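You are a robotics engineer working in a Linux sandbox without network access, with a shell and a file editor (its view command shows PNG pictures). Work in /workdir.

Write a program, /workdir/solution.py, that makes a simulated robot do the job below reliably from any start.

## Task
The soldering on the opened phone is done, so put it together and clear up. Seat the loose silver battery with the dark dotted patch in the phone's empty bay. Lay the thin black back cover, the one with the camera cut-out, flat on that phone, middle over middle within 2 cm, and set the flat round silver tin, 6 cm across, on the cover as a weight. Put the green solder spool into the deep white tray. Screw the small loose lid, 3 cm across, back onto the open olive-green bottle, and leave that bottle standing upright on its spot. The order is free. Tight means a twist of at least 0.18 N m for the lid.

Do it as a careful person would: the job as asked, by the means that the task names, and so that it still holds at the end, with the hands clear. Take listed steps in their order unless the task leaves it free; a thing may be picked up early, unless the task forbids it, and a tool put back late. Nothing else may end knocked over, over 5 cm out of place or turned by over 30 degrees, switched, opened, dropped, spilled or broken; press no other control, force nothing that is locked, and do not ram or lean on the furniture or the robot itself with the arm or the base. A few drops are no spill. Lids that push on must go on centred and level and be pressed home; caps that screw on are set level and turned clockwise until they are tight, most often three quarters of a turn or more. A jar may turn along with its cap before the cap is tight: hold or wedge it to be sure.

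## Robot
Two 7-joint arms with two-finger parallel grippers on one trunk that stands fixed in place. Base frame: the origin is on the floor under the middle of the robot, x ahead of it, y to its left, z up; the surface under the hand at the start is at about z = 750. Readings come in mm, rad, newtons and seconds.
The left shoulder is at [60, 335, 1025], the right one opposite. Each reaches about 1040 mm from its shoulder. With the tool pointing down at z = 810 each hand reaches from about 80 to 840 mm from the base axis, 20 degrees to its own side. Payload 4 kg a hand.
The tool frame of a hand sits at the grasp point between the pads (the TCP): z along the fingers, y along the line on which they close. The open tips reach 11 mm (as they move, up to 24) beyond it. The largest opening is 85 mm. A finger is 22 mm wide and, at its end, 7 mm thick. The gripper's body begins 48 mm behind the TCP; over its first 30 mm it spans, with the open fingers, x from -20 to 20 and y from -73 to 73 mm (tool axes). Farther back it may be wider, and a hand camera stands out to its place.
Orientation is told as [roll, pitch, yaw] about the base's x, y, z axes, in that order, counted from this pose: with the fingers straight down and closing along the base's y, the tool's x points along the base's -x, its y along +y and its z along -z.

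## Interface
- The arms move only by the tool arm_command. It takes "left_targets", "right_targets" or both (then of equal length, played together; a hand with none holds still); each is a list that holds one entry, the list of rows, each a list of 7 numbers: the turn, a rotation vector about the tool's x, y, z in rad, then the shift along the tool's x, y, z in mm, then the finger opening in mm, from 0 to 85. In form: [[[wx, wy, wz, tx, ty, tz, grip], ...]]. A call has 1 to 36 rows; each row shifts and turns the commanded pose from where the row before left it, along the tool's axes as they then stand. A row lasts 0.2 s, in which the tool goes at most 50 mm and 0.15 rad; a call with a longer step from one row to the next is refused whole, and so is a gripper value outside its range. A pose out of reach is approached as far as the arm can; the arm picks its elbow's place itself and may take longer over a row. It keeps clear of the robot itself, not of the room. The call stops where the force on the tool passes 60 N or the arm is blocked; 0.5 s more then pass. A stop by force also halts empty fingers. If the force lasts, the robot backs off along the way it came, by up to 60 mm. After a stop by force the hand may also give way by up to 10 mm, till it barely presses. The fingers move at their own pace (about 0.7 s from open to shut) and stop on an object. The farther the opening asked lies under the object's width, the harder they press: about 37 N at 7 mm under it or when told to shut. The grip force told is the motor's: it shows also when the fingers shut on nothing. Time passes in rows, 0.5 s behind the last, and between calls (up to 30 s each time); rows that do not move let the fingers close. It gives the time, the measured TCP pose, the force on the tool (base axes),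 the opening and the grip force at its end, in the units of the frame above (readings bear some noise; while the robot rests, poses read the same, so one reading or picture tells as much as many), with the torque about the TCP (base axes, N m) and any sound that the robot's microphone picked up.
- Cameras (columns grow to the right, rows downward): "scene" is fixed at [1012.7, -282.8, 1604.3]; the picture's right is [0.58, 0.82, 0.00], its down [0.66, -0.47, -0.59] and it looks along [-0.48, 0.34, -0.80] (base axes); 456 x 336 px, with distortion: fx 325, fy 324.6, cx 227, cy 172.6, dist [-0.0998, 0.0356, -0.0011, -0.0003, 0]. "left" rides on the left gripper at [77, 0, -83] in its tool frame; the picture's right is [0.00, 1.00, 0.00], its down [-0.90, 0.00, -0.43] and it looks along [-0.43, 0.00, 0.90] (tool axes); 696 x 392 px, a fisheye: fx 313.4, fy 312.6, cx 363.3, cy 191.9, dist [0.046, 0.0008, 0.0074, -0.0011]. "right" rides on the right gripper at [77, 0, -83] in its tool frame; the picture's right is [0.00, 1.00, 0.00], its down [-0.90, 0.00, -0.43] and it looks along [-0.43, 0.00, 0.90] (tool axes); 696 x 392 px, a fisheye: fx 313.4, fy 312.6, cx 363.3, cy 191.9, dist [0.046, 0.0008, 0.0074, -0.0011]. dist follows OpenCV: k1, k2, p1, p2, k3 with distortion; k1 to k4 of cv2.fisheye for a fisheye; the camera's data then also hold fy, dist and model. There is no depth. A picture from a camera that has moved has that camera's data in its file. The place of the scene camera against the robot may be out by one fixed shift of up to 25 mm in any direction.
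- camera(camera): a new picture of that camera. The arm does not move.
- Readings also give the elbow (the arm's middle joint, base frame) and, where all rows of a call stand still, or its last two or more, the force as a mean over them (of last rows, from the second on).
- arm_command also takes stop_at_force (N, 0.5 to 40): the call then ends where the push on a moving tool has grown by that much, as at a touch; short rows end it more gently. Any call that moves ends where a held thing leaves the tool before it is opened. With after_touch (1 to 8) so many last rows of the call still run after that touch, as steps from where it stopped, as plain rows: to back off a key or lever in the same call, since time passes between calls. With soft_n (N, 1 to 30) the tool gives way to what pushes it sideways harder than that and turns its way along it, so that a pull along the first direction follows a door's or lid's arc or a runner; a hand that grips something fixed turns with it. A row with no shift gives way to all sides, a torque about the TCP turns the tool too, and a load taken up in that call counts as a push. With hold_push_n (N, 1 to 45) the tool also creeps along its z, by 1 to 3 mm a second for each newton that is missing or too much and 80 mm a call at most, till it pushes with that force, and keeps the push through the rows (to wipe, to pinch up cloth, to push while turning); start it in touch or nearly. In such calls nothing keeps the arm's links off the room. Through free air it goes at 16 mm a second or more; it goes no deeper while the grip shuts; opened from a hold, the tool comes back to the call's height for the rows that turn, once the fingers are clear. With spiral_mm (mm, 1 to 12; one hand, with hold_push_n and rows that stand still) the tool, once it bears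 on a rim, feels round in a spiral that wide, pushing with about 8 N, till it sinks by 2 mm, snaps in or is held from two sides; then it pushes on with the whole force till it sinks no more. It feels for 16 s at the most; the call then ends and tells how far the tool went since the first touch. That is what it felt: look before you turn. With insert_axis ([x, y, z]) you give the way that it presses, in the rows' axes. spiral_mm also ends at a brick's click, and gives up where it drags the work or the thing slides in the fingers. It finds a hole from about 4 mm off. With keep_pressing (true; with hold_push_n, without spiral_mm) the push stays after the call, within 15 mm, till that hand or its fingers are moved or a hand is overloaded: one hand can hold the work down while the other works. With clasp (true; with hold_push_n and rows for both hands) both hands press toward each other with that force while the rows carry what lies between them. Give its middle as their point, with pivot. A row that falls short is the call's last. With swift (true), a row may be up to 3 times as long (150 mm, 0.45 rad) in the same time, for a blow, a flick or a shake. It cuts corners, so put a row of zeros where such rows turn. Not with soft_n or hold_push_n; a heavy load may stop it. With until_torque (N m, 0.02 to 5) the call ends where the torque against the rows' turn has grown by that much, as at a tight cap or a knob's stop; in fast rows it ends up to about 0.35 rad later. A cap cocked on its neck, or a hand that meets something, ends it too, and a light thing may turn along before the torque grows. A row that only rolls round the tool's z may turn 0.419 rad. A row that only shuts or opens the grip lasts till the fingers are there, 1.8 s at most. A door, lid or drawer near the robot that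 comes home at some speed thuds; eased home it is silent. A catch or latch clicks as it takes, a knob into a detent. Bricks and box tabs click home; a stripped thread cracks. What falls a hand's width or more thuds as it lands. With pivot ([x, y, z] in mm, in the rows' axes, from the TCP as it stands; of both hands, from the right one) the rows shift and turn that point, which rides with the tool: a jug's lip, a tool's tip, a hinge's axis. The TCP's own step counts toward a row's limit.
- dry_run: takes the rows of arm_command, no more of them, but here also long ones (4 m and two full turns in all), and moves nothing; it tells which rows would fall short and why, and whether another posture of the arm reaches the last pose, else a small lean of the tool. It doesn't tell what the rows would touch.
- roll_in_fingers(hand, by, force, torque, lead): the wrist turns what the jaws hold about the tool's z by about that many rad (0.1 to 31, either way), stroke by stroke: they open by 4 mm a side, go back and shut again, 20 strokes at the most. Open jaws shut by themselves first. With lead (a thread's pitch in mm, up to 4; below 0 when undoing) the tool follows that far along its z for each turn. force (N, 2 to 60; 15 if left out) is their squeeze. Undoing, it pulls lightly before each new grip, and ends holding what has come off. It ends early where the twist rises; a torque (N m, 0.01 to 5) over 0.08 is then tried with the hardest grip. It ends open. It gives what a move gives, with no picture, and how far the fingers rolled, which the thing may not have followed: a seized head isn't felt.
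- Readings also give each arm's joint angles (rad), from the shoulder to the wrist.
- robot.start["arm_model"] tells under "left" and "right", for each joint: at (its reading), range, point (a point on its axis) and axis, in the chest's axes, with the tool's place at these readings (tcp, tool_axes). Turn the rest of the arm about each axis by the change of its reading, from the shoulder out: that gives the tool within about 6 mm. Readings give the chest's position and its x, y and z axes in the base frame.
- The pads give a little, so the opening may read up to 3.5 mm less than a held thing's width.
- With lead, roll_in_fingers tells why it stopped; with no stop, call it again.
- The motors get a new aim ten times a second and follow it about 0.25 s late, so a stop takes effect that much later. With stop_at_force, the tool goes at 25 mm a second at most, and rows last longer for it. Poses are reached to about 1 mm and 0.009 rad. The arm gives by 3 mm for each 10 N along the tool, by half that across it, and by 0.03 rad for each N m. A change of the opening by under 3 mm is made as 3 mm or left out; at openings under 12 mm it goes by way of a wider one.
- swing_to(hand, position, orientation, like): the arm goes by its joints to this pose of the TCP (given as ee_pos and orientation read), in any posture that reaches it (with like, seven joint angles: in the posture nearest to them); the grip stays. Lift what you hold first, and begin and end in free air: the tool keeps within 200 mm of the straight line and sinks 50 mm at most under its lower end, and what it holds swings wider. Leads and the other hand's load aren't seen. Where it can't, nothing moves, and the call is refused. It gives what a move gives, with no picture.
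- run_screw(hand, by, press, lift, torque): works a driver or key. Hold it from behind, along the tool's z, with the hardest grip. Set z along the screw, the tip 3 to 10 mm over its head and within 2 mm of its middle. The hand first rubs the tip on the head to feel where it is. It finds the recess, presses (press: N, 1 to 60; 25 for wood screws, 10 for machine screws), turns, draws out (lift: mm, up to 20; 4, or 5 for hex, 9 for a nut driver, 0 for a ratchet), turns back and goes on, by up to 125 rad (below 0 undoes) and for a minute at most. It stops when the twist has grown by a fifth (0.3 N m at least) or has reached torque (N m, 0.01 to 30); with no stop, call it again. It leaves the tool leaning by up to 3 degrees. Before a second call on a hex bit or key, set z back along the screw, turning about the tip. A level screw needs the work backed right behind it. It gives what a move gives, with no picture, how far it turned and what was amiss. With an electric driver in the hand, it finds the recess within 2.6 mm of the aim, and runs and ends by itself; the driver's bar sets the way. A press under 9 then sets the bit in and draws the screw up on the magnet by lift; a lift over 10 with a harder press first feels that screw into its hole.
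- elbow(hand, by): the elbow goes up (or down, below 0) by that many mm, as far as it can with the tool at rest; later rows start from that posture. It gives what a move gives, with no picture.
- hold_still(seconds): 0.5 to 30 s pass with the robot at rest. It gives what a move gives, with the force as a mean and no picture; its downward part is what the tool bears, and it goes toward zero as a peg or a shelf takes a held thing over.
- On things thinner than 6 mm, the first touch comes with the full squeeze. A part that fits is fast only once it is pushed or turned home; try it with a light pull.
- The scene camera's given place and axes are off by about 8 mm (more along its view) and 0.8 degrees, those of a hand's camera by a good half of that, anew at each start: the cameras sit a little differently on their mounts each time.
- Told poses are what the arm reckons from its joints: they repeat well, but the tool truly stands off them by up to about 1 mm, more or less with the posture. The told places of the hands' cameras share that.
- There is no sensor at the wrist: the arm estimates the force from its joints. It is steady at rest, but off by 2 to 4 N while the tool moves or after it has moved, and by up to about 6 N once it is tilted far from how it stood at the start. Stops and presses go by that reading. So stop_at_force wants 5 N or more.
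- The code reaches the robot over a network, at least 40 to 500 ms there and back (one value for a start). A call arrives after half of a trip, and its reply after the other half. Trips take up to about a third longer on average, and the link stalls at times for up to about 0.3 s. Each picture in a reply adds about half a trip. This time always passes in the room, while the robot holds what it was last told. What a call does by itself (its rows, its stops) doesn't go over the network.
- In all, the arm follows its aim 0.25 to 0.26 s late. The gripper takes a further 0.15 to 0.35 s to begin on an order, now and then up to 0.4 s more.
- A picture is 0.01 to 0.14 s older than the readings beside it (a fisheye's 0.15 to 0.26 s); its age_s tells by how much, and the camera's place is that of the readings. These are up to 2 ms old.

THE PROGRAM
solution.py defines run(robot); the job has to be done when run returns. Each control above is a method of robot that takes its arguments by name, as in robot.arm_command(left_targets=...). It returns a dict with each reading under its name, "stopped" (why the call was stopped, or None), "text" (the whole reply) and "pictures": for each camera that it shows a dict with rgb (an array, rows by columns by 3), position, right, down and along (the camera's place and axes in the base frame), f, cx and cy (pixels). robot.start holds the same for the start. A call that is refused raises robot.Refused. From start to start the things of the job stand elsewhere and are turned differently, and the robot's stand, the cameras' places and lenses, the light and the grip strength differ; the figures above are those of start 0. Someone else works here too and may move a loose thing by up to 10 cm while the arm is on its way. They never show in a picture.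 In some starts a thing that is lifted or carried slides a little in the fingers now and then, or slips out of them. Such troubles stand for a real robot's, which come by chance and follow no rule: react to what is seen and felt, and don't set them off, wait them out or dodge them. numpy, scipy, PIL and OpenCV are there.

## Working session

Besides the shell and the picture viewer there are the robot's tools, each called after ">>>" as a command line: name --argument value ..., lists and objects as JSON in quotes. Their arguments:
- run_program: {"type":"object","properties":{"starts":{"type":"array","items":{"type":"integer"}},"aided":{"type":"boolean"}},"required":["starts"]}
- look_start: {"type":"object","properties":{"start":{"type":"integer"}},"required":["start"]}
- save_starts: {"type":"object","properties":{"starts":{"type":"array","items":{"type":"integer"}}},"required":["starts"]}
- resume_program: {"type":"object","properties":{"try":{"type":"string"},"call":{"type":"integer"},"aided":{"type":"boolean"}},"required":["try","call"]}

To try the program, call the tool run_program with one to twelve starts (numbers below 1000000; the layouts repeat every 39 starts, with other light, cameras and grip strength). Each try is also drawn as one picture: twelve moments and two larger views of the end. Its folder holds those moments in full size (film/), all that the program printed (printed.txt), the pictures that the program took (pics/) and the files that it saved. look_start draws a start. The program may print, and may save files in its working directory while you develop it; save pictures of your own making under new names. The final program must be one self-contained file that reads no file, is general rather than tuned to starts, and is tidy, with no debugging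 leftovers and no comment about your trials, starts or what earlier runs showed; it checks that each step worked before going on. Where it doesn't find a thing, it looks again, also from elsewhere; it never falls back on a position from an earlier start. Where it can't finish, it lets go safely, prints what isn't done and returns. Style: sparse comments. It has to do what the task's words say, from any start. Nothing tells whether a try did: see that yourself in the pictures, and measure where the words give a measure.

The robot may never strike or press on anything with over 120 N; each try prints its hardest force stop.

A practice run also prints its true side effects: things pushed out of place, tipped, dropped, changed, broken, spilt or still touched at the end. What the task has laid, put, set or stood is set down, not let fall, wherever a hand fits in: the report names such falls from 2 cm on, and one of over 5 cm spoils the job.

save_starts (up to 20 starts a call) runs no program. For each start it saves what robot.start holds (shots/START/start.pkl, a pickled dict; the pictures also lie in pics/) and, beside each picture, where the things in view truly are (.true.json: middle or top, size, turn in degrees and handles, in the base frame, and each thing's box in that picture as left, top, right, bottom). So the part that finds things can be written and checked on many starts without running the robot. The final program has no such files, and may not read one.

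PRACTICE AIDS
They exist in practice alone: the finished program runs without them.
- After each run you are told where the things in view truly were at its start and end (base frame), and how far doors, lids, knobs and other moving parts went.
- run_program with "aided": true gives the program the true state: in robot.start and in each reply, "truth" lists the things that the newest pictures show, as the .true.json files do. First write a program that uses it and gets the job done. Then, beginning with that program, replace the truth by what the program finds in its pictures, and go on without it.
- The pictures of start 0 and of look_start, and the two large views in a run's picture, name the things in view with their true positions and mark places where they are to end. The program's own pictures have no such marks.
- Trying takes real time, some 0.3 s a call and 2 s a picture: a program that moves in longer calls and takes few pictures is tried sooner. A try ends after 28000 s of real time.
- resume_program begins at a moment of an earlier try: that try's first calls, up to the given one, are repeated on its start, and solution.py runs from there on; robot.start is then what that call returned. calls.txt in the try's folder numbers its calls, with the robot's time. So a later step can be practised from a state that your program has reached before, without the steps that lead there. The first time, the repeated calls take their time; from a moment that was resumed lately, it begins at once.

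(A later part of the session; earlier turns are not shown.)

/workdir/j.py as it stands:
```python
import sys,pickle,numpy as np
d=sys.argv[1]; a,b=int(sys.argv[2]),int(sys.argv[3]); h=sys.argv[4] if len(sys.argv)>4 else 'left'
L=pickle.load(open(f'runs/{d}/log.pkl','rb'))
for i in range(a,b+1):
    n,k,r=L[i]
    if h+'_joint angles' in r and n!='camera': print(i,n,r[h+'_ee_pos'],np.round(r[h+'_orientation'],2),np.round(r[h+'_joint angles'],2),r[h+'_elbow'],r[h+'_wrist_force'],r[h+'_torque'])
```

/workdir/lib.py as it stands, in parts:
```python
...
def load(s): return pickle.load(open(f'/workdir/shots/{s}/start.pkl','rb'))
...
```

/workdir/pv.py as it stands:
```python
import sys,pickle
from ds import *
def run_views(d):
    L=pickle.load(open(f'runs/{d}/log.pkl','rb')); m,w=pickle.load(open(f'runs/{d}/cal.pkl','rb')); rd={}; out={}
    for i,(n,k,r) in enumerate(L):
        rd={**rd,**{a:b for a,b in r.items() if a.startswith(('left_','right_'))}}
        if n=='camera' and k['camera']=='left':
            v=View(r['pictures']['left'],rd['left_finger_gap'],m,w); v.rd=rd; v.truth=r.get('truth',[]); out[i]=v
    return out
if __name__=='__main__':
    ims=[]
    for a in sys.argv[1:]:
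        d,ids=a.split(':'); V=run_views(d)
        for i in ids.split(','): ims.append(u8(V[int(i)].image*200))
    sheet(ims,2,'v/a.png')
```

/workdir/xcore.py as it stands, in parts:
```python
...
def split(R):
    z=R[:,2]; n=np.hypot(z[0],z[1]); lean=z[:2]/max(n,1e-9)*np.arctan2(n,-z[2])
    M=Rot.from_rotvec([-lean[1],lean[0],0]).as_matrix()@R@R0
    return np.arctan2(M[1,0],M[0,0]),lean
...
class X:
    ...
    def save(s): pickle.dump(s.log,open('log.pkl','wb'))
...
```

View /workdir/runs/026_start7/film.png

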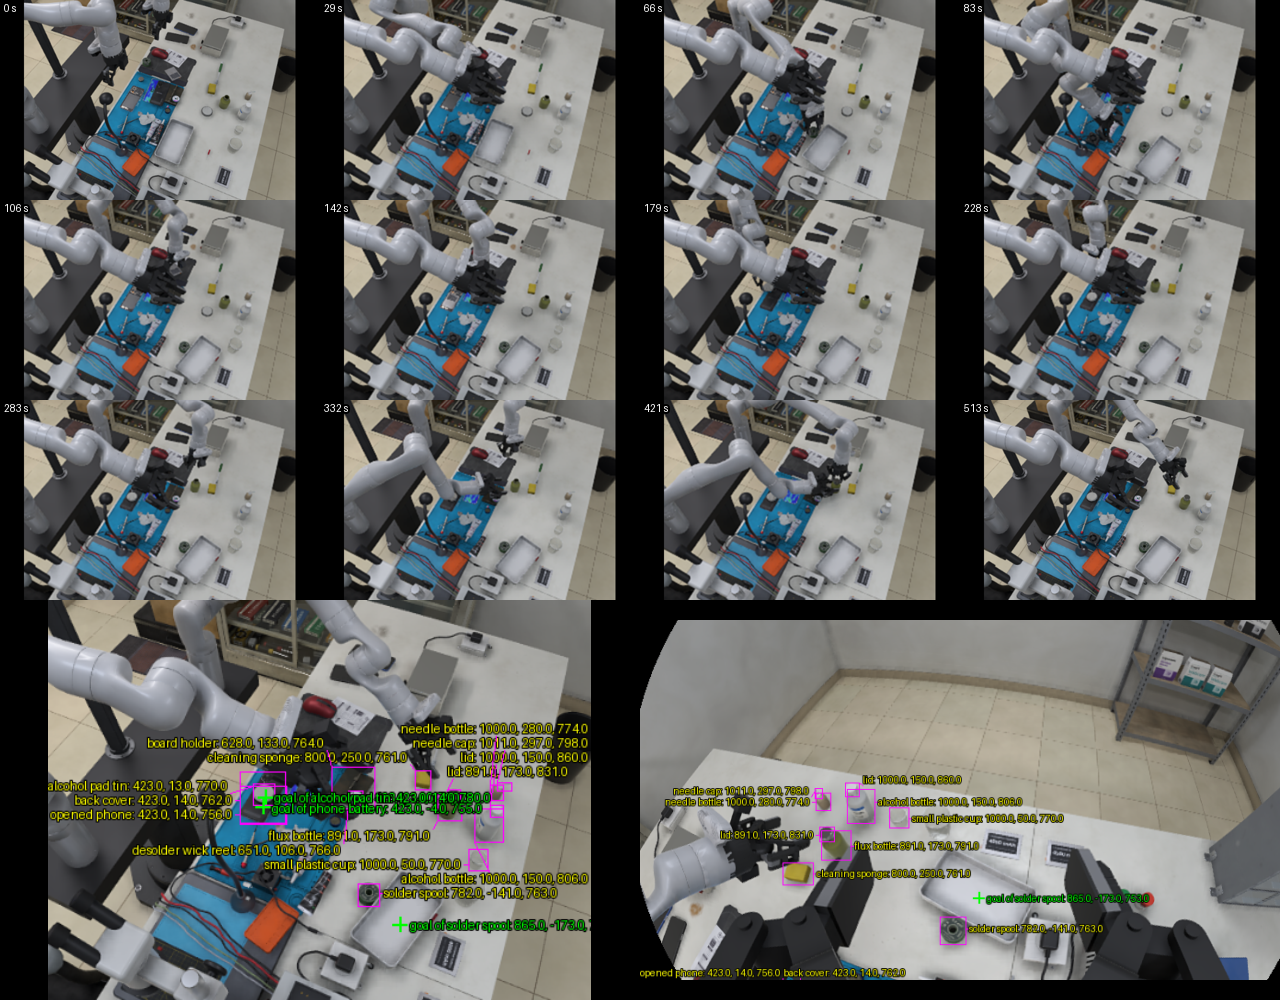

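```bash
cd /workdir; awk '/===== seat_battery/{exit} {print}' runs/026_start7/trace.txt | cut -c1-200; python - <<'E'
import pickle
L=pickle.load(open('/workdir/runs/026_start7/log.pkl','rb'))
last={}
for i,(n,k,r) in enumerate(L[:70]):
    for t in r.get('truth',[]):
        if t['name'] in('white tray','black glue tube','solder spool'):
            key=(t['name'],'top' in t); v=(t.get('centre',t.get('top')),t.get('yaw'))
            if last.get(key)!=v: print(i,r.get('t'),n,key,v); last[key]=v
E
```

```text
===== prepare
1 t2 r go<prepare [446.1, -48.0, 1118.3] F [-1.4, -0.9, 1.0] g 29.6 q    
2 t9 r swing<park_right<prepare [729.9, -190.2, 1239.7] F [-1.7, 0.5, 2.2] g 29.6 q [0.2, 0.2, 0.0, 1.5, -0.0, 0.3, 0.0]   
3 t11 l swing<prepare [534.0, 240.2, 998.7] F [0.3, 1.2, 0.3] g 85.1 q [0.0, 0.6, -0.1, 1.2, -0.1, 1.5, 2.4]   
4 t12 l go<fly<survey [534.0, 239.9, 939.3] F [1.5, 2.4, 0.9] g 85.1 q    
5   pic ['survey', 'prepare']
6 t16 l go<fly<survey [453.6, -13.5, 932.0] F [0.2, 1.5, -0.5] g 85.1 q    
7 t17 l go<fly<survey [453.5, -14.0, 932.4] F [-0.2, 1.4, 0.5] g 85.1 q    
8   pic ['survey', 'prepare']
9 t19 l go<fly<survey [682.8, -65.8, 960.3] F [-0.9, 0.7, 0.1] g 85.1 q    
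10 t20 l go<fly<survey [682.3, -65.9, 960.8] F [-0.9, 1.6, 0.1] g 85.1 q    
11   pic ['survey', 'prepare']
12 t22 l go<fly<survey [724.6, 113.9, 942.1] F [-0.6, -0.3, 1.3] g 85.1 q    
13 t23 l go<fly<survey [724.8, 113.2, 942.0] F [-0.1, 0.7, -0.6] g 85.1 q    
14   pic ['survey', 'prepare']
15 t25 l go<fly<survey [703.3, 279.4, 965.3] F [-1.5, 0.9, 1.5] g 85.1 q    
16 t26 l go<fly<survey [703.3, 279.6, 965.0] F [-1.2, -0.8, 1.3] g 85.1 q    
17   pic ['survey', 'prepare']
18 t29 l go<fly<survey [516.5, 90.8, 935.4] F [-1.5, 0.7, 0.9] g 85.1 q    
19 t30 l go<fly<survey [516.5, 90.6, 935.1] F [-0.5, 0.4, 0.6] g 85.1 q    
20   pic ['survey', 'prepare']
     LOC bottle 6 0.96 [890.8 174.6] 0.0 z833.0  err [ 0.8 -1.4] 0.0 ztrue [750.0, 833.0] tilt 0 
     LOC tray 6 0.87 [ 724.8 -134.6] 90.0 z782.0  err [-4.2 -1.6] 180.0 ztrue None tilt None 
     LOC spool 6 0.97 [383.2 276. ] 0.0 z778.0  err [-0.8 -1. ] 0.0 ztrue [752.0, 778.0] tilt 0 
     LOC phone 6 0.94 [423.   11.6] -89.7 z759.0  err [-1.  -1.4] 0.3 ztrue [752.0, 760.0] tilt 0 
     LOC battery 6 0.98 [559.  265.8] 143.8 z756.0  err [ 0.  -1.2] -0.2 ztrue [752.0, 756.0] tilt 0 
     LOC cover 6 0.90 [549.6 102. ] -85.2 z765.5  err [-0.4 -1. ] -0.2 ztrue [763.0, 767.0] tilt 0 
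     LOC tin 6 0.89 [819.7  98.6] 0.0 z764.0  err [-0.3 -1.4] 0.0 ztrue [750.0, 765.0] tilt 0 
     LOC lid 6 0.97 [409.  148.3] 0.0 z762.5  err [-1.  -1.7] 0.0 ztrue [752.0, 763.0] tilt 0 
===== stow_spool
21 t46 l go<fly<visit [368.0, 251.0, 895.6] F [-0.7, 0.5, 1.9] g 68.5 q    
22 t48 l go<fly<visit [368.8, 251.6, 843.7] F [-0.9, 1.7, 1.4] g 68.5 q    
23   pic ['visit', 'pick']
     LOC spool 1 0.96 [384.  274.7] 0.0 z778.0  err [ 0.  -2.3] 0.0 ztrue [752.0, 778.0] tilt 0 
24 t49 l go<pick<stow_spool [384.2, 275.7, 806.2] F [-0.4, 0.0, 1.6] g 68.5 q    
25 t52 l touch<pick<stow_spool [383.7, 275.2, 771.5] F [-1.1, 1.1, 3.6] g 68.5 q  stopped in row 15 (left hand): the force on the tool changed by as muc  
26 t53 l go<pick<stow_spool [384.1, 274.6, 778.4] F [0.2, 1.0, 1.2] g 68.5 q    
27 t55 l set_grip<pick<stow_spool [384.1, 274.7, 778.6] F [-0.4, 1.1, 2.5] g 49.2 q    
28 t56 l go<carry<stow_spool [383.6, 274.7, 820.4] F [-0.9, 0.5, 0.0] g 48.8 q    
29 t60 l go<carry<stow_spool [661.0, -105.2, 819.4] F [-1.0, 1.7, 0.7] g 48.8 q    
30   pic ['look_past', 'stow_spool']
     LOC tray 1 0.91 [ 743.4 -136. ] 85.7 z782.0  err [-4.6  0. ] 179.7 ztrue [750.0, 782.0] tilt 0 
31 t62 l go<carry<stow_spool [660.1, -105.7, 818.9] F [-0.3, 0.5, 0.3] g 48.8 q    
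32 t63 l go<carry<stow_spool [685.4, -97.2, 819.3] F [-1.5, 0.4, -0.7] g 48.8 q    
33   pic ['look_past', 'stow_spool']
     LOC tray 1 0.88 [ 764.8 -137. ] 80.2 z782.0  err [-4.2  0. ] -179.8 ztrue [750.0, 782.0] tilt 0 
34 t64 l go<carry<stow_spool [684.4, -97.7, 819.2] F [-1.4, 1.3, 0.4] g 48.8 q    
35 t66 l go<carry<stow_spool [706.0, -98.9, 819.1] F [-0.5, 0.1, -1.2] g 48.8 q    
36   pic ['look_past', 'stow_spool']
     LOC tray 1 0.91 [ 783.6 -140.6] 76.0 z782.0  err [-3.4  0.4] -180.0 ztrue [750.0, 782.0] tilt 0 
37 t67 l go<carry<stow_spool [705.3, -100.4, 818.7] F [0.1, 2.5, 0.3] g 48.8 q    
38 t69 l go<carry<stow_spool [777.4, -138.7, 818.3] F [-1.5, -0.7, -1.0] g 48.8 q    
39 t70 l go<set_down<stow_spool [779.9, -138.4, 813.7] F [-0.5, -0.2, -0.6] g 48.8 q    
40 t72 l touch<set_down<stow_spool [780.5, -139.9, 797.9] F [-1.3, 0.3, 1.4] g 48.8 q  stopped in row 6 (left hand): the force on the tool changed by as much  
41 t73 l go<touch<set_down [779.8, -139.3, 801.5] F [-2.1, 0.2, -1.3] g 48.8 q    
42 t75 l touch<set_down<stow_spool [781.0, -139.7, 797.7] F [-0.1, 1.8, 0.8] g 48.8 q  stopped in row 3 (left hand): the force on the tool changed by as much  
43 t76 l set_grip<set_down<stow_spool [781.0, -139.6, 797.5] F [-0.1, 1.4, 0.0] g 57.7 q    
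44 t77 l go<draw_back<set_down [756.8, -123.6, 860.9] F [0.4, 0.9, 0.3] g 57.7 q    
45 t79 l go<draw_back<set_down [757.1, -123.6, 860.7] F [0.4, -0.1, 0.4] g 68.8 q    
46   pic ['check_place', 'stow_spool']
     LOC spool 1 0.30 [ 782.9 -142.5] 0.0 z797.1  err [ 0.9 -1.5] 0.0 ztrue [750.0, 776.0] tilt 0 LOW
47 t80 l go<fly<look_round [756.3, -122.8, 893.2] F [-1.3, 1.9, 0.3] g 68.8 q    
48 t82 l go<fly<look_round [657.1, -188.0, 907.6] F [-0.2, 0.5, 2.0] g 85.1 q    
49 t83 l go<fly<look_round [656.6, -187.6, 906.7] F [0.4, -0.2, 1.6] g 85.1 q    
50   pic ['look_round', 'search']
51 t86 l go<fly<look_round [776.6, -5.8, 907.1] F [-0.4, 1.0, 0.7] g 85.1 q    
52 t87 l go<fly<look_round [776.6, -6.0, 907.1] F [-0.1, 1.4, 0.3] g 85.1 q    
53   pic ['look_round', 'search']
     LOC spool 2 0.98 [ 781.2 -142.3] 0.0 z777.0  err [-0.8 -1.3] 0.0 ztrue [750.0, 776.0] tilt 0 
     SET spool 2 0.98 [ 781.3 -142.5] 0.0 z776.1  err [-0.7 -1.5] 0.0 ztrue [750.0, 776.0] tilt 0 
     LOC spool 2 0.33 [ 781.8 -138.3] 0.0 z785.0  err [-0.2  2.7] 0.0 ztrue [750.0, 776.0] tilt 0 LOW
     SET spool 2 0.97 [ 781.4 -142.5] 0.0 z776.0  err [-0.6 -1.5] 0.0 ztrue [750.0, 776.0] tilt 0 
     LOC spool 2 0.41 [ 774.1 -145.6] 0.0 z793.0  err [-7.9 -4.6] 0.0 ztrue [750.0, 776.0] tilt 0 LOW
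     SET spool 2 0.45 [ 772.9 -146.6] 0.0 z796.5  err [-9.1 -5.6] 0.0 ztrue [750.0, 776.0] tilt 0 LOW
0 0.0 start ('solder spool', False) ([384.0, 277.0, 765.0], -14.0)
0 0.0 start ('white tray', True) ([729.0, -133.0, 753.0], -90.0)
9 19.1 arm_command ('black glue tube', False) ([637.0, -119.0, 765.0], 26.0)
9 19.1 arm_command ('white tray', False) ([729.0, -133.0, 766.0], -90.0)
27 54.7 arm_command ('solder spool', False) ([385.0, 276.0, 765.0], -14.0)
28 55.9 arm_command ('solder spool', False) ([384.0, 276.0, 787.0], -19.0)
29 60.1 arm_command ('solder spool', False) ([662.0, -106.0, 785.0], -104.0)
29 60.1 arm_command ('white tray', True) ([748.0, -136.0, 753.0], -94.0)
29 60.1 arm_command ('black glue tube', False) ([667.0, -173.0, 761.0], 165.0)
29 60.1 arm_command ('white tray', False) ([748.0, -136.0, 766.0], -94.0)
31 61.6 arm_command ('solder spool', False) ([661.0, -106.0, 785.0], -104.0)
32 63.0 arm_command ('solder spool', False) ([687.0, -98.0, 785.0], -114.0)
32 63.0 arm_command ('white tray', True) ([769.0, -137.0, 753.0], -100.0)
32 63.0 arm_command ('black glue tube', False) ([667.0, -174.0, 761.0], 165.0)
32 63.0 arm_command ('white tray', False) ([769.0, -137.0, 766.0], -100.0)
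34 64.5 arm_command ('solder spool', False) ([686.0, -98.0, 785.0], -114.0)
35 65.7 arm_command ('solder spool', False) ([707.0, -99.0, 785.0], -113.0)
35 65.7 arm_command ('white tray', True) ([787.0, -141.0, 753.0], -104.0)
35 65.7 arm_command ('white tray', False) ([787.0, -141.0, 766.0], -104.0)
37 67.1 arm_command ('solder spool', False) ([707.0, -101.0, 785.0], -113.0)
38 68.9 arm_command ('solder spool', False) ([779.0, -139.0, 784.0], -113.0)
38 68.9 arm_command ('white tray', True) ([862.0, -172.0, 753.0], -106.0)
38 68.9 arm_command ('white tray', False) ([862.0, -172.0, 766.0], -106.0)
39 69.8 arm_command ('solder spool', False) ([782.0, -139.0, 780.0], -113.0)
39 69.8 arm_command ('white tray', True) ([863.0, -172.0, 753.0], -106.0)
39 69.8 arm_command ('white tray', False) ([863.0, -172.0, 766.0], -106.0)
40 71.8 arm_command ('solder spool', False) ([782.0, -141.0, 764.0], -113.0)
40 71.8 arm_command ('white tray', True) ([865.0, -173.0, 753.0], -106.0)
40 71.8 arm_command ('white tray', False) ([865.0, -173.0, 766.0], -106.0)
41 73.0 arm_command ('solder spool', False) ([781.0, -140.0, 767.0], -113.0)
42 74.8 arm_command ('solder spool', False) ([783.0, -140.0, 764.0], -113.0)
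43 76.0 arm_command ('solder spool', False) ([782.0, -141.0, 763.0], -113.0)
```

```bash
cd /workdir; python slide.py runs/02[1-6]_start* ; ls runs/026_start6/film; python - <<'E'
from PIL import Image
import glob
fs=sorted(glob.glob('/workdir/runs/026_start6/film/*'))
print([ (f.split('/')[-1],Image.open(f).size) for f in fs])
E
python pv.py 026_start6:183,187
```

```text
runs/021_start0 
runs/021_start1 SLIP None@52(grip@None); phone battery@75 [2.0, -0.0, 9.0]->[2.0, -0.0, 12.0] tilt 9->6; SLIP None@118(grip@None); lid@244 [0.0, 0.0, 22.0]->[0.0, -1.0, 17.0] tilt 1->2
runs/021_start2 SLIP None@51(grip@None); lid@184 [0.0, 0.0, 20.0]->[0.0, -0.0, 18.0] tilt 0->0
runs/021_start3 SLIP None@52(grip@None); SLIP None@209(grip@None); lid@260 [3.0, -0.0, 21.0]->[4.0, 0.0, 18.0] tilt 0->0; SLIP lid@264(grip@250); SLIP lid@326(grip@316); SLIP lid@337(grip@336)
runs/022_start0 
runs/023_start0 
runs/024_start0 
runs/024_start1 
runs/024_start2 
runs/024_start3 SLIP None@51(grip@None)
runs/025_start0 lid@68 [-0.0, -1.0, 20.0]->[-0.0, 1.0, 20.0] tilt 2->5
runs/025_start1 lid@54 [-1.0, -0.0, 21.0]->[-0.0, 0.0, 15.0] tilt 1->2; SLIP lid@58(grip@52)
runs/025_start2 lid@35 [-1.0, -0.0, 22.0]->[-2.0, 0.0, 20.0] tilt 1->3; lid@47 [-2.0, 0.0, 20.0]->[-2.0, 0.0, 20.0] tilt 3->16
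runs/025_start3 lid@68 [2.0, -0.0, 22.0]->[2.0, 1.0, 22.0] tilt 1->7
runs/026_start29 SLIP None@97(grip@None); lid@179 [1.0, 1.0, 21.0]->[1.0, -0.0, 21.0] tilt 0->3
runs/026_start4 solder spool@32 [-3.0, 1.0, 13.0]->[-3.0, -1.0, 13.0] tilt 0->0; lid@154 [0.0, -1.0, 21.0]->[1.0, 1.0, 20.0] tilt 2->2
runs/026_start6 lid@196 [0.0, -0.0, 19.0]->[-0.0, 0.0, 15.0] tilt 0->0
runs/026_start7 solder spool@28 [-4.0, 0.0, 13.0]->[-12.0, -0.0, 31.0] tilt 0->2; alcohol pad tin@114 [-5.0, 0.0, 14.0]->[-7.0, -0.0, 21.0] tilt 0->0; lid@191 [-0.0, -0.0, 19.0]->[-1.0, 0.0, 15.0] tilt 0->0; SLIP lid@192(grip@189)
runs/026_start8 
runs/026_start9 solder spool@29 [-7.0, -1.0, 11.0]->[-7.0, 1.0, 10.0] tilt 0->0; lid@154 [2.0, -1.0, 21.0]->[2.0, 1.0, 22.0] tilt 1->0
00_0s.png
01_35s.png
02_74s.png
03_106s.png
04_137s.png
05_172s.png
06_231s.png
07_287s.png
08_357s.png
09_440s.png
10_546s.png
11_669s.png
[('00_0s.png', (640, 400)), ('01_35s.png', (640, 400)), ('02_74s.png', (640, 400)), ('03_106s.png', (640, 400)), ('04_137s.png', (640, 400)), ('05_172s.png', (640, 400)), ('06_231s.png', (640, 400)), ('07_287s.png', (640, 400)), ('08_357s.png', (640, 400)), ('09_440s.png', (640, 400)), ('10_546s.png', (640, 400)), ('11_669s.png', (640, 400))]
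```

View /workdir/v/a.png

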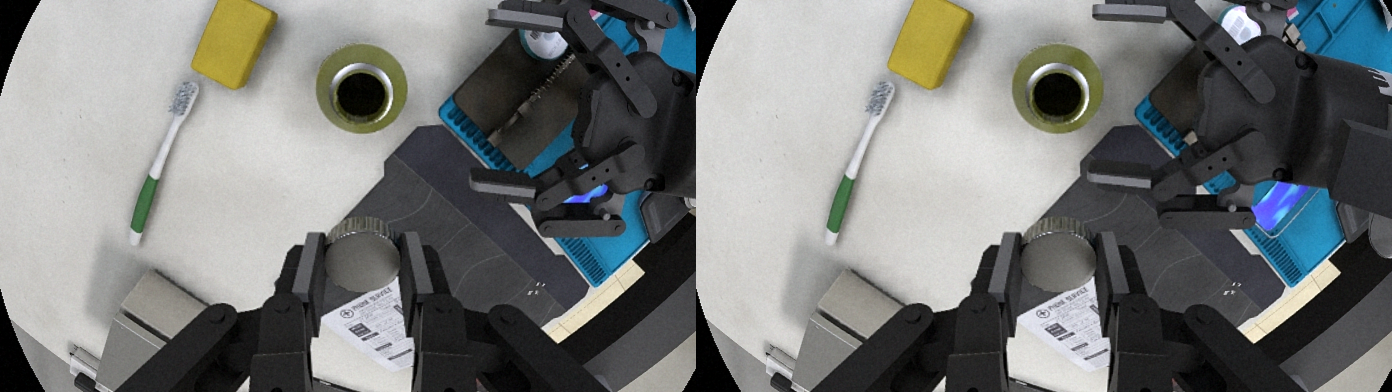

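```bash
cd /workdir; python - <<'E'
from PIL import Image
a=Image.open('runs/026_start6/film/08_357s.png').crop((130,70,450,290)).resize((960,660),Image.LANCZOS)
b=Image.open('runs/026_start6/film/00_0s.png').crop((60,0,380,220)).resize((960,660),Image.LANCZOS)
c=Image.new('RGB',(1920,660)); c.paste(a,(0,0)); c.paste(b,(960,0)); c.save('v/a.png')
E
```

```text
(no output)
```

View /workdir/v/a.png

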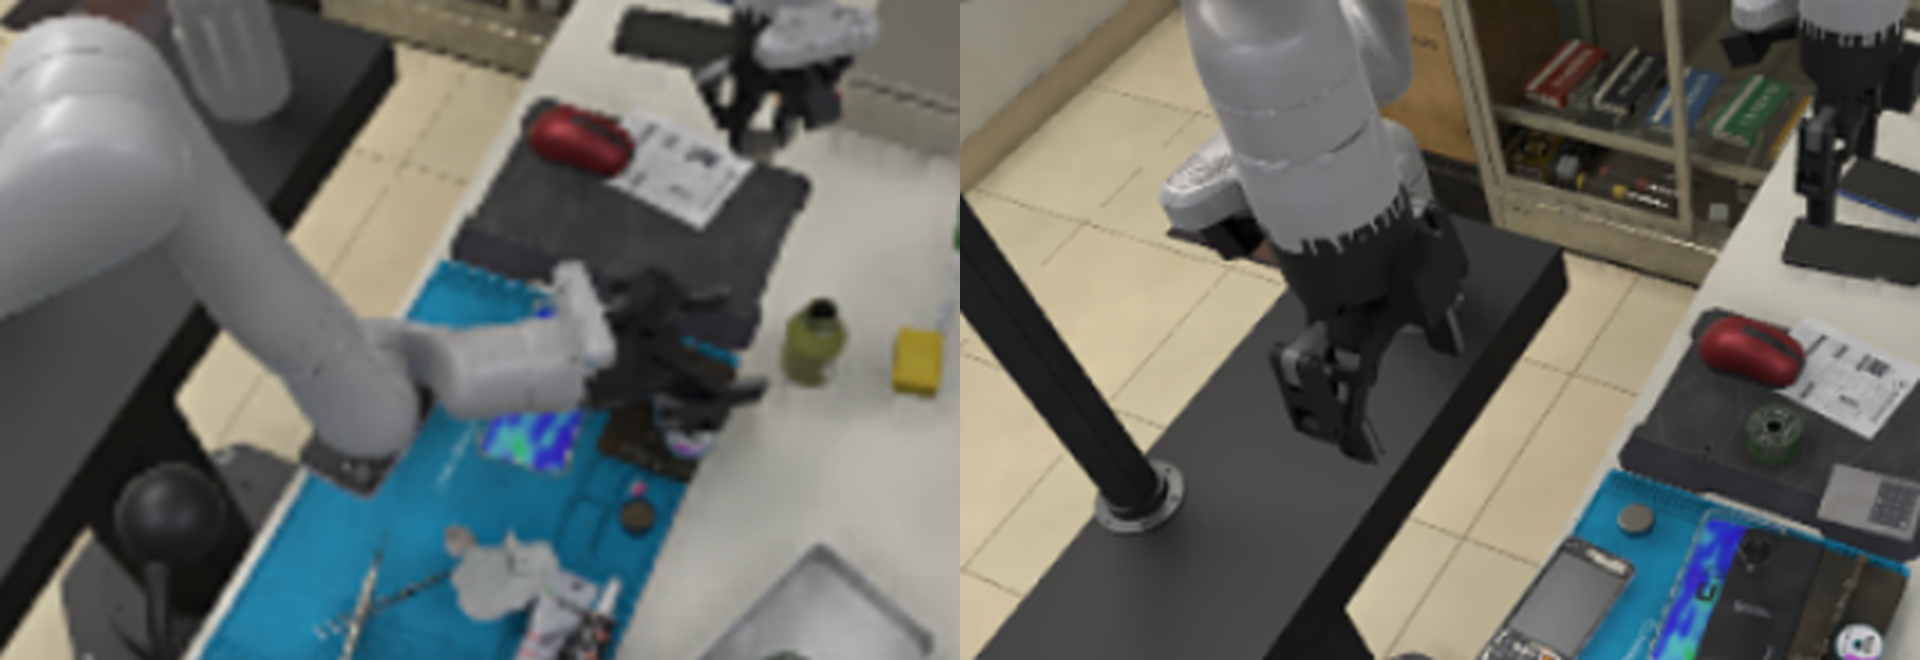

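```bash
cd /workdir; python - <<'E'
import pickle
for d in ('026_start7','026_start6','026_start4'):
    L=pickle.load(open(f'/workdir/runs/{d}/log.pkl','rb'))
    last={}
    print(d)
    for i,(n,k,r) in enumerate(L):
        for t in r.get('truth',[]):
            c=t.get('centre')
            if c and 520<c[0]<700 and 0<c[1]<200 and t['name'] not in('flux bottle','back cover','phone battery','lid','alcohol pad tin','solder spool'):
                key=t['name']; v=(c,t.get('yaw'),t.get('size'),t.get('foot_top_z'),t.get('tilt'))
                if last.get(key)!=v: print(i,r.get('t'),n,key,v,r.get('right_ee_pos')); last[key]=v
E
python j.py 026_start7 157 168 right; python j.py 026_start7 250 260 right
```

```text
026_start7
3 11.1 swing_to board holder ([615.0, 124.0, 764.0], -90.0, [126.0, 86.0, 17.0], [756.0, 773.0], 0) [729.9, -190.3, 1239.9]
9 19.1 arm_command rosin pot ([629.0, 18.0, 758.0], -90.0, [31.0, 31.0, 12.0], [752.0, 764.0], 0) [729.9, -190.1, 1239.9]
9 19.1 arm_command sim card ([619.0, 46.0, 753.0], -98.0, [12.0, 9.0, 1.0], [752.0, 753.0], 0) [729.9, -190.1, 1239.9]
12 22.0 arm_command desolder wick reel ([643.0, 100.0, 766.0], -80.0, [41.0, 41.0, 7.0], [762.0, 769.0], 0) [730.0, -190.2, 1239.8]
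12 22.0 arm_command holder jaw ([615.0, 83.0, 767.0], None, None, None, None) [730.0, -190.2, 1239.8]
88 148.0 arm_command board holder ([615.0, 124.0, 764.0], -90.0, [126.0, 86.0, 17.0], [755.0, 772.0], 0) [729.9, -190.0, 1239.9]
88 148.0 arm_command desolder wick reel ([643.0, 100.0, 765.0], -80.0, [41.0, 41.0, 7.0], [762.0, 769.0], 0) [729.9, -190.0, 1239.9]
89 148.8 arm_command board holder ([615.0, 124.0, 764.0], -90.0, [126.0, 86.0, 17.0], [756.0, 773.0], 0) [729.9, -190.1, 1239.9]
89 148.8 arm_command desolder wick reel ([643.0, 100.0, 766.0], -80.0, [41.0, 41.0, 7.0], [762.0, 769.0], 0) [729.9, -190.1, 1239.9]
90 149.9 arm_command board holder ([615.0, 124.0, 764.0], -90.0, [126.0, 86.0, 17.0], [755.0, 772.0], 0) [729.9, -190.0, 1239.9]
90 149.9 arm_command desolder wick reel ([643.0, 100.0, 765.0], -80.0, [41.0, 41.0, 7.0], [762.0, 769.0], 0) [729.9, -190.0, 1239.9]
91 151.1 arm_command board holder ([615.0, 124.0, 764.0], -90.0, [126.0, 86.0, 17.0], [756.0, 773.0], 0) [729.9, -190.0, 1239.9]
91 151.1 arm_command desolder wick reel ([643.0, 100.0, 766.0], -80.0, [41.0, 41.0, 7.0], [762.0, 769.0], 0) [729.9, -190.0, 1239.9]
165 253.2 arm_command desolder wick reel ([643.0, 101.0, 765.0], -80.0, [41.0, 41.0, 7.0], [762.0, 769.0], 0) [696.6, 199.9, 802.0]
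165 253.2 arm_command board holder ([616.0, 124.0, 764.0], -90.0, [126.0, 86.0, 17.0], [755.0, 772.0], 0) [696.6, 199.9, 802.0]
169 258.6 arm_command desolder wick reel ([643.0, 101.0, 766.0], -80.0, [41.0, 41.0, 7.0], [762.0, 769.0], 0) [640.9, 152.9, 949.4]
169 258.6 arm_command board holder ([616.0, 124.0, 764.0], -90.0, [126.0, 86.0, 17.0], [756.0, 773.0], 0) [640.9, 152.9, 949.4]
181 None camera holder jaw ([615.0, 84.0, 767.0], None, None, None, None) None
222 338.6 arm_command desolder wick reel ([645.0, 102.0, 765.0], -83.0, [41.0, 41.0, 7.0], [762.0, 769.0], 0) [700.1, 203.5, 801.5]
222 338.6 arm_command board holder ([619.0, 127.0, 764.0], -93.0, [126.0, 86.0, 17.0], [755.0, 772.0], 0) [700.1, 203.5, 801.5]
226 343.9 arm_command desolder wick reel ([645.0, 102.0, 766.0], -83.0, [41.0, 41.0, 7.0], [762.0, 769.0], 0) [644.2, 157.0, 950.9]
226 343.9 arm_command board holder ([619.0, 127.0, 764.0], -93.0, [126.0, 86.0, 17.0], [756.0, 773.0], 0) [644.2, 157.0, 950.9]
238 None camera holder jaw ([617.0, 86.0, 767.0], None, None, None, None) None
258 393.5 arm_command board holder ([625.0, 132.0, 764.0], -95.0, [126.0, 86.0, 17.0], [756.0, 773.0], 0) [703.2, 205.3, 797.4]
258 393.5 arm_command desolder wick reel ([650.0, 105.0, 766.0], -86.0, [41.0, 41.0, 7.0], [762.0, 769.0], 0) [703.2, 205.3, 797.4]
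259 394.9 arm_command board holder ([626.0, 132.0, 764.0], -96.0, [126.0, 86.0, 17.0], [756.0, 773.0], 0) [703.4, 205.6, 797.4]
259 394.9 arm_command desolder wick reel ([650.0, 106.0, 766.0], -86.0, [41.0, 41.0, 7.0], [762.0, 769.0], 0) [703.4, 205.6, 797.4]
261 399.6 arm_command desolder wick reel ([650.0, 106.0, 766.0], -87.0, [41.0, 41.0, 7.0], [762.0, 769.0], 0) [703.5, 205.4, 797.4]
262 400.6 arm_command board holder ([626.0, 133.0, 764.0], -96.0, [126.0, 86.0, 17.0], [755.0, 772.0], 0) [703.6, 205.3, 797.4]
262 400.6 arm_command desolder wick reel ([650.0, 106.0, 765.0], -87.0, [41.0, 41.0, 7.0], [762.0, 769.0], 0) [703.6, 205.3, 797.4]
263 403.1 arm_command board holder ([627.0, 133.0, 764.0], -96.0, [126.0, 86.0, 17.0], [756.0, 773.0], 0) [704.1, 205.4, 797.3]
263 403.1 arm_command desolder wick reel ([651.0, 106.0, 765.0], -87.0, [41.0, 41.0, 7.0], [762.0, 769.0], 0) [704.1, 205.4, 797.3]
264 404.6 arm_command desolder wick reel ([651.0, 106.0, 766.0], -87.0, [41.0, 41.0, 7.0], [762.0, 769.0], 0) [704.2, 205.4, 797.3]
265 421.4 arm_command board holder ([628.0, 133.0, 764.0], -97.0, [126.0, 86.0, 17.0], [756.0, 773.0], 0) [704.1, 202.1, 797.4]
265 421.4 arm_command desolder wick reel ([651.0, 106.0, 766.0], -88.0, [41.0, 41.0, 7.0], [762.0, 769.0], 0) [704.1, 202.1, 797.4]
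270 458.4 roll_in_fingers board holder ([628.0, 133.0, 764.0], -97.0, [126.0, 86.0, 17.0], [755.0, 772.0], 0) [704.2, 205.1, 797.4]
270 458.4 roll_in_fingers desolder wick reel ([651.0, 106.0, 765.0], -88.0, [41.0, 41.0, 7.0], [762.0, 769.0], 0) [704.2, 205.1, 797.4]
276 479.6 arm_command board holder ([628.0, 133.0, 764.0], -97.0, [126.0, 86.0, 17.0], [755.0, 773.0], 0) [704.2, 205.0, 797.4]
277 482.2 arm_command desolder wick reel ([651.0, 106.0, 766.0], -88.0, [41.0, 41.0, 7.0], [762.0, 769.0], 0) [648.9, 159.4, 947.2]
277 482.2 arm_command board holder ([628.0, 133.0, 764.0], -97.0, [126.0, 86.0, 17.0], [756.0, 773.0], 0) [648.9, 159.4, 947.2]
281 None camera holder jaw ([622.0, 93.0, 767.0], None, None, None, None) None
026_start6
3 24.2 swing_to board holder ([615.0, 124.0, 764.0], -90.0, [126.0, 86.0, 17.0], [756.0, 773.0], 0) [729.8, -190.2, 1240.0]
9 33.3 arm_command rosin pot ([629.0, 18.0, 758.0], -90.0, [31.0, 31.0, 12.0], [752.0, 764.0], 0) [729.8, -190.2, 1239.9]
9 33.3 arm_command sim card ([619.0, 46.0, 753.0], -98.0, [12.0, 9.0, 1.0], [752.0, 753.0], 0) [729.8, -190.2, 1239.9]
12 37.7 arm_command desolder wick reel ([643.0, 100.0, 766.0], -80.0, [41.0, 41.0, 7.0], [762.0, 769.0], 0) [729.8, -190.1, 1240.0]
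12 37.7 arm_command holder jaw ([615.0, 83.0, 767.0], None, None, None, None) [729.8, -190.1, 1240.0]
89 190.0 arm_command board holder ([615.0, 124.0, 764.0], -90.0, [126.0, 86.0, 17.0], [755.0, 772.0], 0) [729.8, -190.2, 1240.0]
89 190.0 arm_command desolder wick reel ([643.0, 100.0, 765.0], -80.0, [41.0, 41.0, 7.0], [762.0, 769.0], 0) [729.8, -190.2, 1240.0]
90 191.1 arm_command board holder ([615.0, 124.0, 764.0], -90.0, [126.0, 86.0, 17.0], [756.0, 773.0], 0) [729.9, -190.2, 1240.0]
90 191.1 arm_command desolder wick reel ([643.0, 100.0, 766.0], -80.0, [41.0, 41.0, 7.0], [762.0, 769.0], 0) [729.9, -190.2, 1240.0]
91 192.7 arm_command board holder ([615.0, 124.0, 764.0], -90.0, [126.0, 86.0, 17.0], [755.0, 772.0], 0) [729.8, -190.2, 1240.0]
91 192.7 arm_command desolder wick reel ([643.0, 100.0, 765.0], -80.0, [41.0, 41.0, 7.0], [762.0, 769.0], 0) [729.8, -190.2, 1240.0]
92 194.1 arm_command board holder ([615.0, 124.0, 764.0], -90.0, [126.0, 86.0, 17.0], [756.0, 773.0], 0) [729.9, -190.2, 1239.9]
92 194.1 arm_command desolder wick reel ([643.0, 100.0, 766.0], -80.0, [41.0, 41.0, 7.0], [762.0, 769.0], 0) [729.9, -190.2, 1239.9]
188 366.0 arm_command desolder wick reel ([643.0, 100.0, 765.0], -80.0, [41.0, 41.0, 7.0], [762.0, 769.0], 0) [697.3, 209.3, 801.3]
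188 366.0 arm_command board holder ([615.0, 124.0, 764.0], -90.0, [126.0, 86.0, 17.0], [755.0, 772.0], 0) [697.3, 209.3, 801.3]
192 372.0 arm_command desolder wick reel ([643.0, 100.0, 766.0], -80.0, [41.0, 41.0, 7.0], [762.0, 769.0], 0) [640.4, 160.8, 948.0]
192 372.0 arm_command board holder ([615.0, 124.0, 764.0], -90.0, [126.0, 86.0, 17.0], [756.0, 773.0], 0) [640.4, 160.8, 948.0]
224 427.6 arm_command desolder wick reel ([643.0, 100.0, 765.0], -80.0, [41.0, 41.0, 7.0], [762.0, 769.0], 0) [693.6, 206.2, 802.1]
224 427.6 arm_command board holder ([615.0, 124.0, 764.0], -90.0, [126.0, 86.0, 17.0], [755.0, 772.0], 0) [693.6, 206.2, 802.1]
228 433.7 arm_command desolder wick reel ([643.0, 100.0, 766.0], -80.0, [41.0, 41.0, 7.0], [762.0, 769.0], 0) [637.8, 158.3, 949.2]
228 433.7 arm_command board holder ([615.0, 124.0, 764.0], -90.0, [126.0, 86.0, 17.0], [756.0, 773.0], 0) [637.8, 158.3, 949.2]
260 490.3 arm_command desolder wick reel ([643.0, 100.0, 765.0], -80.0, [41.0, 41.0, 7.0], [762.0, 769.0], 0) [695.4, 206.7, 801.5]
260 490.3 arm_command board holder ([615.0, 124.0, 764.0], -90.0, [126.0, 86.0, 17.0], [755.0, 772.0], 0) [695.4, 206.7, 801.5]
264 496.3 arm_command desolder wick reel ([643.0, 100.0, 766.0], -80.0, [41.0, 41.0, 7.0], [762.0, 769.0], 0) [639.1, 158.1, 949.5]
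264 496.3 arm_command board holder ([615.0, 124.0, 764.0], -90.0, [126.0, 86.0, 17.0], [756.0, 773.0], 0) [639.1, 158.1, 949.5]
296 552.7 arm_command desolder wick reel ([643.0, 100.0, 765.0], -80.0, [41.0, 41.0, 7.0], [762.0, 769.0], 0) [694.2, 205.9, 802.0]
296 552.7 arm_command board holder ([615.0, 124.0, 764.0], -90.0, [126.0, 86.0, 17.0], [755.0, 772.0], 0) [694.2, 205.9, 802.0]
300 558.7 arm_command desolder wick reel ([643.0, 100.0, 766.0], -80.0, [41.0, 41.0, 7.0], [762.0, 769.0], 0) [638.1, 158.8, 949.0]
300 558.7 arm_command board holder ([615.0, 124.0, 764.0], -90.0, [126.0, 86.0, 17.0], [756.0, 773.0], 0) [638.1, 158.8, 949.0]
332 614.3 arm_command desolder wick reel ([643.0, 100.0, 765.0], -80.0, [41.0, 41.0, 7.0], [762.0, 769.0], 0) [696.8, 206.7, 801.1]
332 614.3 arm_command board holder ([615.0, 124.0, 764.0], -90.0, [126.0, 86.0, 17.0], [755.0, 772.0], 0) [696.8, 206.7, 801.1]
336 620.4 arm_command desolder wick reel ([643.0, 100.0, 766.0], -80.0, [41.0, 41.0, 7.0], [762.0, 769.0], 0) [640.0, 159.2, 948.6]
336 620.4 arm_command board holder ([615.0, 124.0, 764.0], -90.0, [126.0, 86.0, 17.0], [756.0, 773.0], 0) [640.0, 159.2, 948.6]
026_start4
3 12.9 swing_to board holder ([615.0, 124.0, 764.0], -90.0, [126.0, 86.0, 17.0], [756.0, 773.0], 0) [730.0, -190.1, 1239.7]
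9 21.2 arm_command rosin pot ([629.0, 18.0, 758.0], -90.0, [31.0, 31.0, 12.0], [752.0, 764.0], 0) [730.0, -190.0, 1239.7]
9 21.2 arm_command sim card ([619.0, 46.0, 753.0], -98.0, [12.0, 9.0, 1.0], [752.0, 753.0], 0) [730.0, -190.0, 1239.7]
12 24.2 arm_command desolder wick reel ([643.0, 100.0, 766.0], -80.0, [41.0, 41.0, 7.0], [762.0, 769.0], 0) [730.1, -190.1, 1239.6]
12 24.2 arm_command holder jaw ([615.0, 83.0, 767.0], None, None, None, None) [730.1, -190.1, 1239.6]
76 138.0 arm_command board holder ([615.0, 124.0, 764.0], -90.0, [126.0, 86.0, 17.0], [755.0, 772.0], 0) [729.9, -190.1, 1239.6]
76 138.0 arm_command desolder wick reel ([643.0, 100.0, 765.0], -80.0, [41.0, 41.0, 7.0], [762.0, 769.0], 0) [729.9, -190.1, 1239.6]
77 138.8 arm_command board holder ([615.0, 124.0, 764.0], -90.0, [126.0, 86.0, 17.0], [756.0, 773.0], 0) [730.0, -190.1, 1239.6]
77 138.8 arm_command desolder wick reel ([643.0, 100.0, 766.0], -80.0, [41.0, 41.0, 7.0], [762.0, 769.0], 0) [730.0, -190.1, 1239.6]
78 140.0 arm_command board holder ([615.0, 124.0, 764.0], -90.0, [126.0, 86.0, 17.0], [755.0, 772.0], 0) [729.9, -190.1, 1239.6]
78 140.0 arm_command desolder wick reel ([643.0, 100.0, 765.0], -80.0, [41.0, 41.0, 7.0], [762.0, 769.0], 0) [729.9, -190.1, 1239.6]
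79 141.2 arm_command board holder ([615.0, 124.0, 764.0], -90.0, [126.0, 86.0, 17.0], [756.0, 773.0], 0) [730.0, -190.1, 1239.6]
79 141.2 arm_command desolder wick reel ([643.0, 100.0, 766.0], -80.0, [41.0, 41.0, 7.0], [762.0, 769.0], 0) [730.0, -190.1, 1239.6]
151 248.7 arm_command board holder ([616.0, 126.0, 764.0], -91.0, [126.0, 86.0, 17.0], [755.0, 772.0], 0) [701.7, 229.2, 797.9]
151 248.7 arm_command desolder wick reel ([643.0, 102.0, 765.0], -81.0, [41.0, 41.0, 7.0], [762.0, 769.0], 0) [701.7, 229.2, 797.9]
151 248.7 arm_command holder jaw ([616.0, 86.0, 767.0], None, None, None, None) [701.7, 229.2, 797.9]
156 258.3 arm_command board holder ([616.0, 127.0, 764.0], -91.0, [126.0, 86.0, 17.0], [755.0, 772.0], 0) [701.2, 229.6, 797.7]
156 258.3 arm_command desolder wick reel ([643.0, 103.0, 765.0], -81.0, [41.0, 41.0, 7.0], [762.0, 769.0], 0) [701.2, 229.6, 797.7]
157 259.9 arm_command board holder ([616.0, 127.0, 764.0], -91.0, [126.0, 86.0, 17.0], [756.0, 773.0], 0) [700.7, 229.9, 797.9]
157 259.9 arm_command desolder wick reel ([643.0, 103.0, 766.0], -81.0, [41.0, 41.0, 7.0], [762.0, 769.0], 0) [700.7, 229.9, 797.9]
158 267.2 roll_in_fingers board holder ([616.0, 127.0, 764.0], -91.0, [126.0, 86.0, 17.0], [755.0, 772.0], 0) [701.7, 229.2, 797.8]
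158 267.2 roll_in_fingers desolder wick reel ([643.0, 103.0, 765.0], -81.0, [41.0, 41.0, 7.0], [762.0, 769.0], 0) [701.7, 229.2, 797.8]
160 278.6 roll_in_fingers board holder ([616.0, 127.0, 764.0], -91.0, [126.0, 86.0, 17.0], [756.0, 773.0], 0) [701.5, 229.4, 797.8]
161 281.9 arm_command board holder ([616.0, 127.0, 764.0], -91.0, [126.0, 86.0, 17.0], [755.0, 772.0], 0) [701.6, 229.4, 797.8]
167 316.3 arm_command board holder ([616.0, 127.0, 764.0], -91.0, [126.0, 86.0, 17.0], [756.0, 773.0], 0) [701.6, 229.4, 797.8]
168 317.7 arm_command board holder ([616.0, 127.0, 764.0], -91.0, [126.0, 86.0, 17.0], [755.0, 772.0], 0) [701.6, 229.3, 797.7]
169 320.4 arm_command desolder wick reel ([643.0, 103.0, 766.0], -81.0, [41.0, 41.0, 7.0], [762.0, 769.0], 0) [647.6, 182.1, 947.5]
169 320.4 arm_command board holder ([616.0, 127.0, 764.0], -91.0, [126.0, 86.0, 17.0], [756.0, 773.0], 0) [647.6, 182.1, 947.5]
157 swing_to [630.3, 144.4, 951.6] [-0.01  1.31 -2.45] [ 0.67  0.81 -0.03  1.88  0.   -0.85  0.02] [302.9, -145.1, 1313.9] [-3.3, -2.1, 2.7] [-0.07, 0.34, 0.28]
158 arm_command [652.9, 163.1, 814.9] [ 0.    1.31 -2.44] [ 0.68  1.15 -0.01  1.71  0.01 -1.03  0.01] [362.0, -91.9, 1196.0] [-2.9, -1.6, 1.5] [-0.01, 0.25, 0.26]
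159 arm_command [653.0, 163.1, 815.3] [ 0.    1.31 -2.44] [ 0.68  1.15 -0.01  1.71  0.01 -1.03  0.01] [362.0, -91.9, 1196.0] [-2.9, -1.7, 1.6] [-0.01, 0.24, 0.24]
161 arm_command [670.9, 177.8, 808.4] [ 0.    1.31 -2.44] [ 0.68  1.18 -0.01  1.62  0.01 -0.97  0.  ] [365.9, -88.9, 1183.9] [-3.6, -2.0, 2.1] [-0.26, 0.33, 0.2]
163 arm_command [687.6, 193.0, 802.8] [ 0.    1.31 -2.44] [ 0.68  1.22 -0.01  1.52  0.01 -0.91  0.  ] [369.0, -84.9, 1171.0] [-3.4, -1.3, 0.7] [-0.28, 0.0, 0.03]
165 arm_command [696.6, 199.9, 802.0] [-0.    1.31 -2.45] [ 0.68  1.23 -0.01  1.48  0.01 -0.87  0.  ] [370.1, -84.1, 1166.9] [-3.7, -1.6, 5.0] [-0.29, 0.61, 0.01]
166 arm_command [696.7, 199.9, 801.9] [-0.    1.3  -2.45] [ 0.68  1.23 -0.01  1.48  0.01 -0.87  0.  ] [370.1, -84.1, 1166.9] [-3.6, -1.5, 4.9] [-0.29, 0.6, -0.01]
167 arm_command [696.7, 199.9, 801.6] [-0.    1.3  -2.45] [ 0.68  1.23 -0.01  1.48  0.01 -0.86  0.  ] [370.1, -84.1, 1166.9] [-3.7, -1.9, 5.5] [-0.32, 0.65, -0.02]
168 arm_command [696.7, 199.9, 801.7] [-0.    1.3  -2.45] [ 0.68  1.23 -0.01  1.48  0.01 -0.86  0.  ] [370.1, -84.1, 1166.9] [-3.8, -1.9, 5.3] [-0.29, 0.65, 0.02]
250 swing_to [629.7, 145.0, 952.2] [-0.01  1.31 -2.45] [ 0.66  0.81 -0.03  1.88  0.01 -0.85  0.02] [303.1, -145.9, 1315.1] [-2.9, -3.8, 2.0] [-0.23, 0.2, 0.37]
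251 arm_command [652.8, 161.7, 814.7] [ 0.02  1.31 -2.42] [ 0.69  1.15 -0.01  1.71  0.   -1.03  0.01] [361.0, -91.0, 1196.1] [-2.7, -2.0, 2.3] [-0.29, 0.24, 0.12]
252 arm_command [652.1, 162.6, 814.6] [ 0.02  1.31 -2.42] [ 0.69  1.15 -0.01  1.71 -0.   -1.03  0.02] [361.0, -91.0, 1196.1] [-3.1, -1.4, 2.2] [-0.25, 0.19, 0.05]
254 arm_command [670.0, 177.4, 808.4] [ 0.02  1.31 -2.42] [ 0.69  1.18 -0.01  1.62 -0.   -0.97  0.02] [364.1, -86.8, 1184.0] [-3.0, -2.8, 2.0] [-0.26, 0.1, 0.26]
256 arm_command [686.8, 191.8, 802.3] [ 0.02  1.31 -2.42] [ 0.69  1.22 -0.01  1.53 -0.   -0.91  0.02] [367.6, -83.8, 1170.8] [-3.2, -1.8, 1.9] [-0.22, 0.15, 0.06]
258 arm_command [703.2, 205.3, 797.4] [ 0.02  1.3  -2.43] [ 0.69  1.24 -0.01  1.44  0.   -0.83  0.01] [371.0, -82.1, 1161.9] [-6.1, -4.4, 5.3] [-0.56, 0.62, 0.24]
259 arm_command [703.4, 205.6, 797.4] [ 0.01  1.3  -2.43] [ 0.68  1.24 -0.01  1.44  0.01 -0.83  0.01] [371.8, -82.9, 1161.1] [-4.6, -3.8, 4.2] [-0.38, 0.51, 0.33]
```

```bash
cd /workdir; python - <<'E'
import pickle,glob
for d in ('026_start9','026_start8','026_start29'):
    L=pickle.load(open(f'/workdir/runs/{d}/log.pkl','rb'))
    T={}
    for n,k,r in L:
        for t in r.get('truth',[]): T.setdefault(t['name'],t)
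    print(d)
    for n,t in T.items():
        c=t.get('centre')
        if c and c[1]>130 and t.get('size'): print('  ',n,c,t.get('size'),t.get('yaw'),t.get('foot_top_z'))
E
```

```text
026_start9
   phone battery [600.0, 180.0, 754.0] [89.0, 65.0, 4.0] -90.0 [752.0, 756.0]
   solder spool [515.0, 178.0, 765.0] [50.0, 50.0, 26.0] -117.0 [752.0, 778.0]
   connector bracket [437.0, 142.0, 753.0] [12.0, 4.0, 2.0] 25.0 [752.0, 754.0]
   mouse pad [506.0, 215.0, 751.0] [227.0, 305.0, 2.0] -90.0 [750.0, 752.0]
   computer mouse [426.0, 276.0, 771.0] [62.0, 108.0, 38.0] -91.0 [752.0, 790.0]
   toothbrush [805.0, 290.0, 758.0] [190.0, 15.0, 17.0] -86.0 [750.0, 767.0]
   heating plate [710.0, 500.0, 790.0] [200.0, 120.0, 80.0] -90.0 [750.0, 830.0]
026_start8
   phone battery [600.0, 230.0, 754.0] [89.0, 65.0, 4.0] -90.0 [752.0, 756.0]
   solder spool [506.0, 193.0, 765.0] [50.0, 50.0, 26.0] -106.0 [752.0, 778.0]
   flux bottle [746.0, 178.0, 791.0] [52.0, 52.0, 83.0] 97.0 [750.0, 833.0]
   computer mouse [426.0, 326.0, 771.0] [62.0, 108.0, 38.0] -91.0 [752.0, 790.0]
   mouse pad [506.0, 265.0, 751.0] [227.0, 305.0, 2.0] -90.0 [750.0, 752.0]
   connector bracket [433.0, 204.0, 753.0] [12.0, 4.0, 2.0] -140.0 [752.0, 754.0]
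   toothbrush [805.0, 340.0, 758.0] [190.0, 15.0, 17.0] -86.0 [750.0, 767.0]
   needle bottle [1000.0, 230.0, 774.0] [31.0, 31.0, 49.0] -90.0 [750.0, 799.0]
   needle cap [1011.0, 247.0, 798.0] [53.0, 40.0, 49.0] -90.0 [773.0, 822.0]
   heating plate [710.0, 550.0, 790.0] [200.0, 120.0, 80.0] -90.0 [750.0, 830.0]
026_start29
   phone battery [550.0, 180.0, 754.0] [89.0, 65.0, 4.0] -90.0 [752.0, 756.0]
   solder spool [463.0, 143.0, 765.0] [50.0, 50.0, 26.0] 2.0 [752.0, 778.0]
   mouse pad [456.0, 215.0, 751.0] [227.0, 305.0, 2.0] -90.0 [750.0, 752.0]
   computer mouse [376.0, 276.0, 771.0] [62.0, 108.0, 38.0] -91.0 [752.0, 790.0]
   connector bracket [383.0, 154.0, 753.0] [12.0, 4.0, 2.0] -140.0 [752.0, 754.0]
   toothbrush [755.0, 290.0, 758.0] [190.0, 15.0, 17.0] -86.0 [750.0, 767.0]
   needle cap [961.0, 197.0, 798.0] [53.0, 40.0, 49.0] -90.0 [773.0, 822.0]
   heating plate [660.0, 500.0, 790.0] [200.0, 120.0, 80.0] -90.0 [750.0, 830.0]
   needle bottle [950.0, 180.0, 774.0] [31.0, 31.0, 49.0] -90.0 [750.0, 799.0]
```

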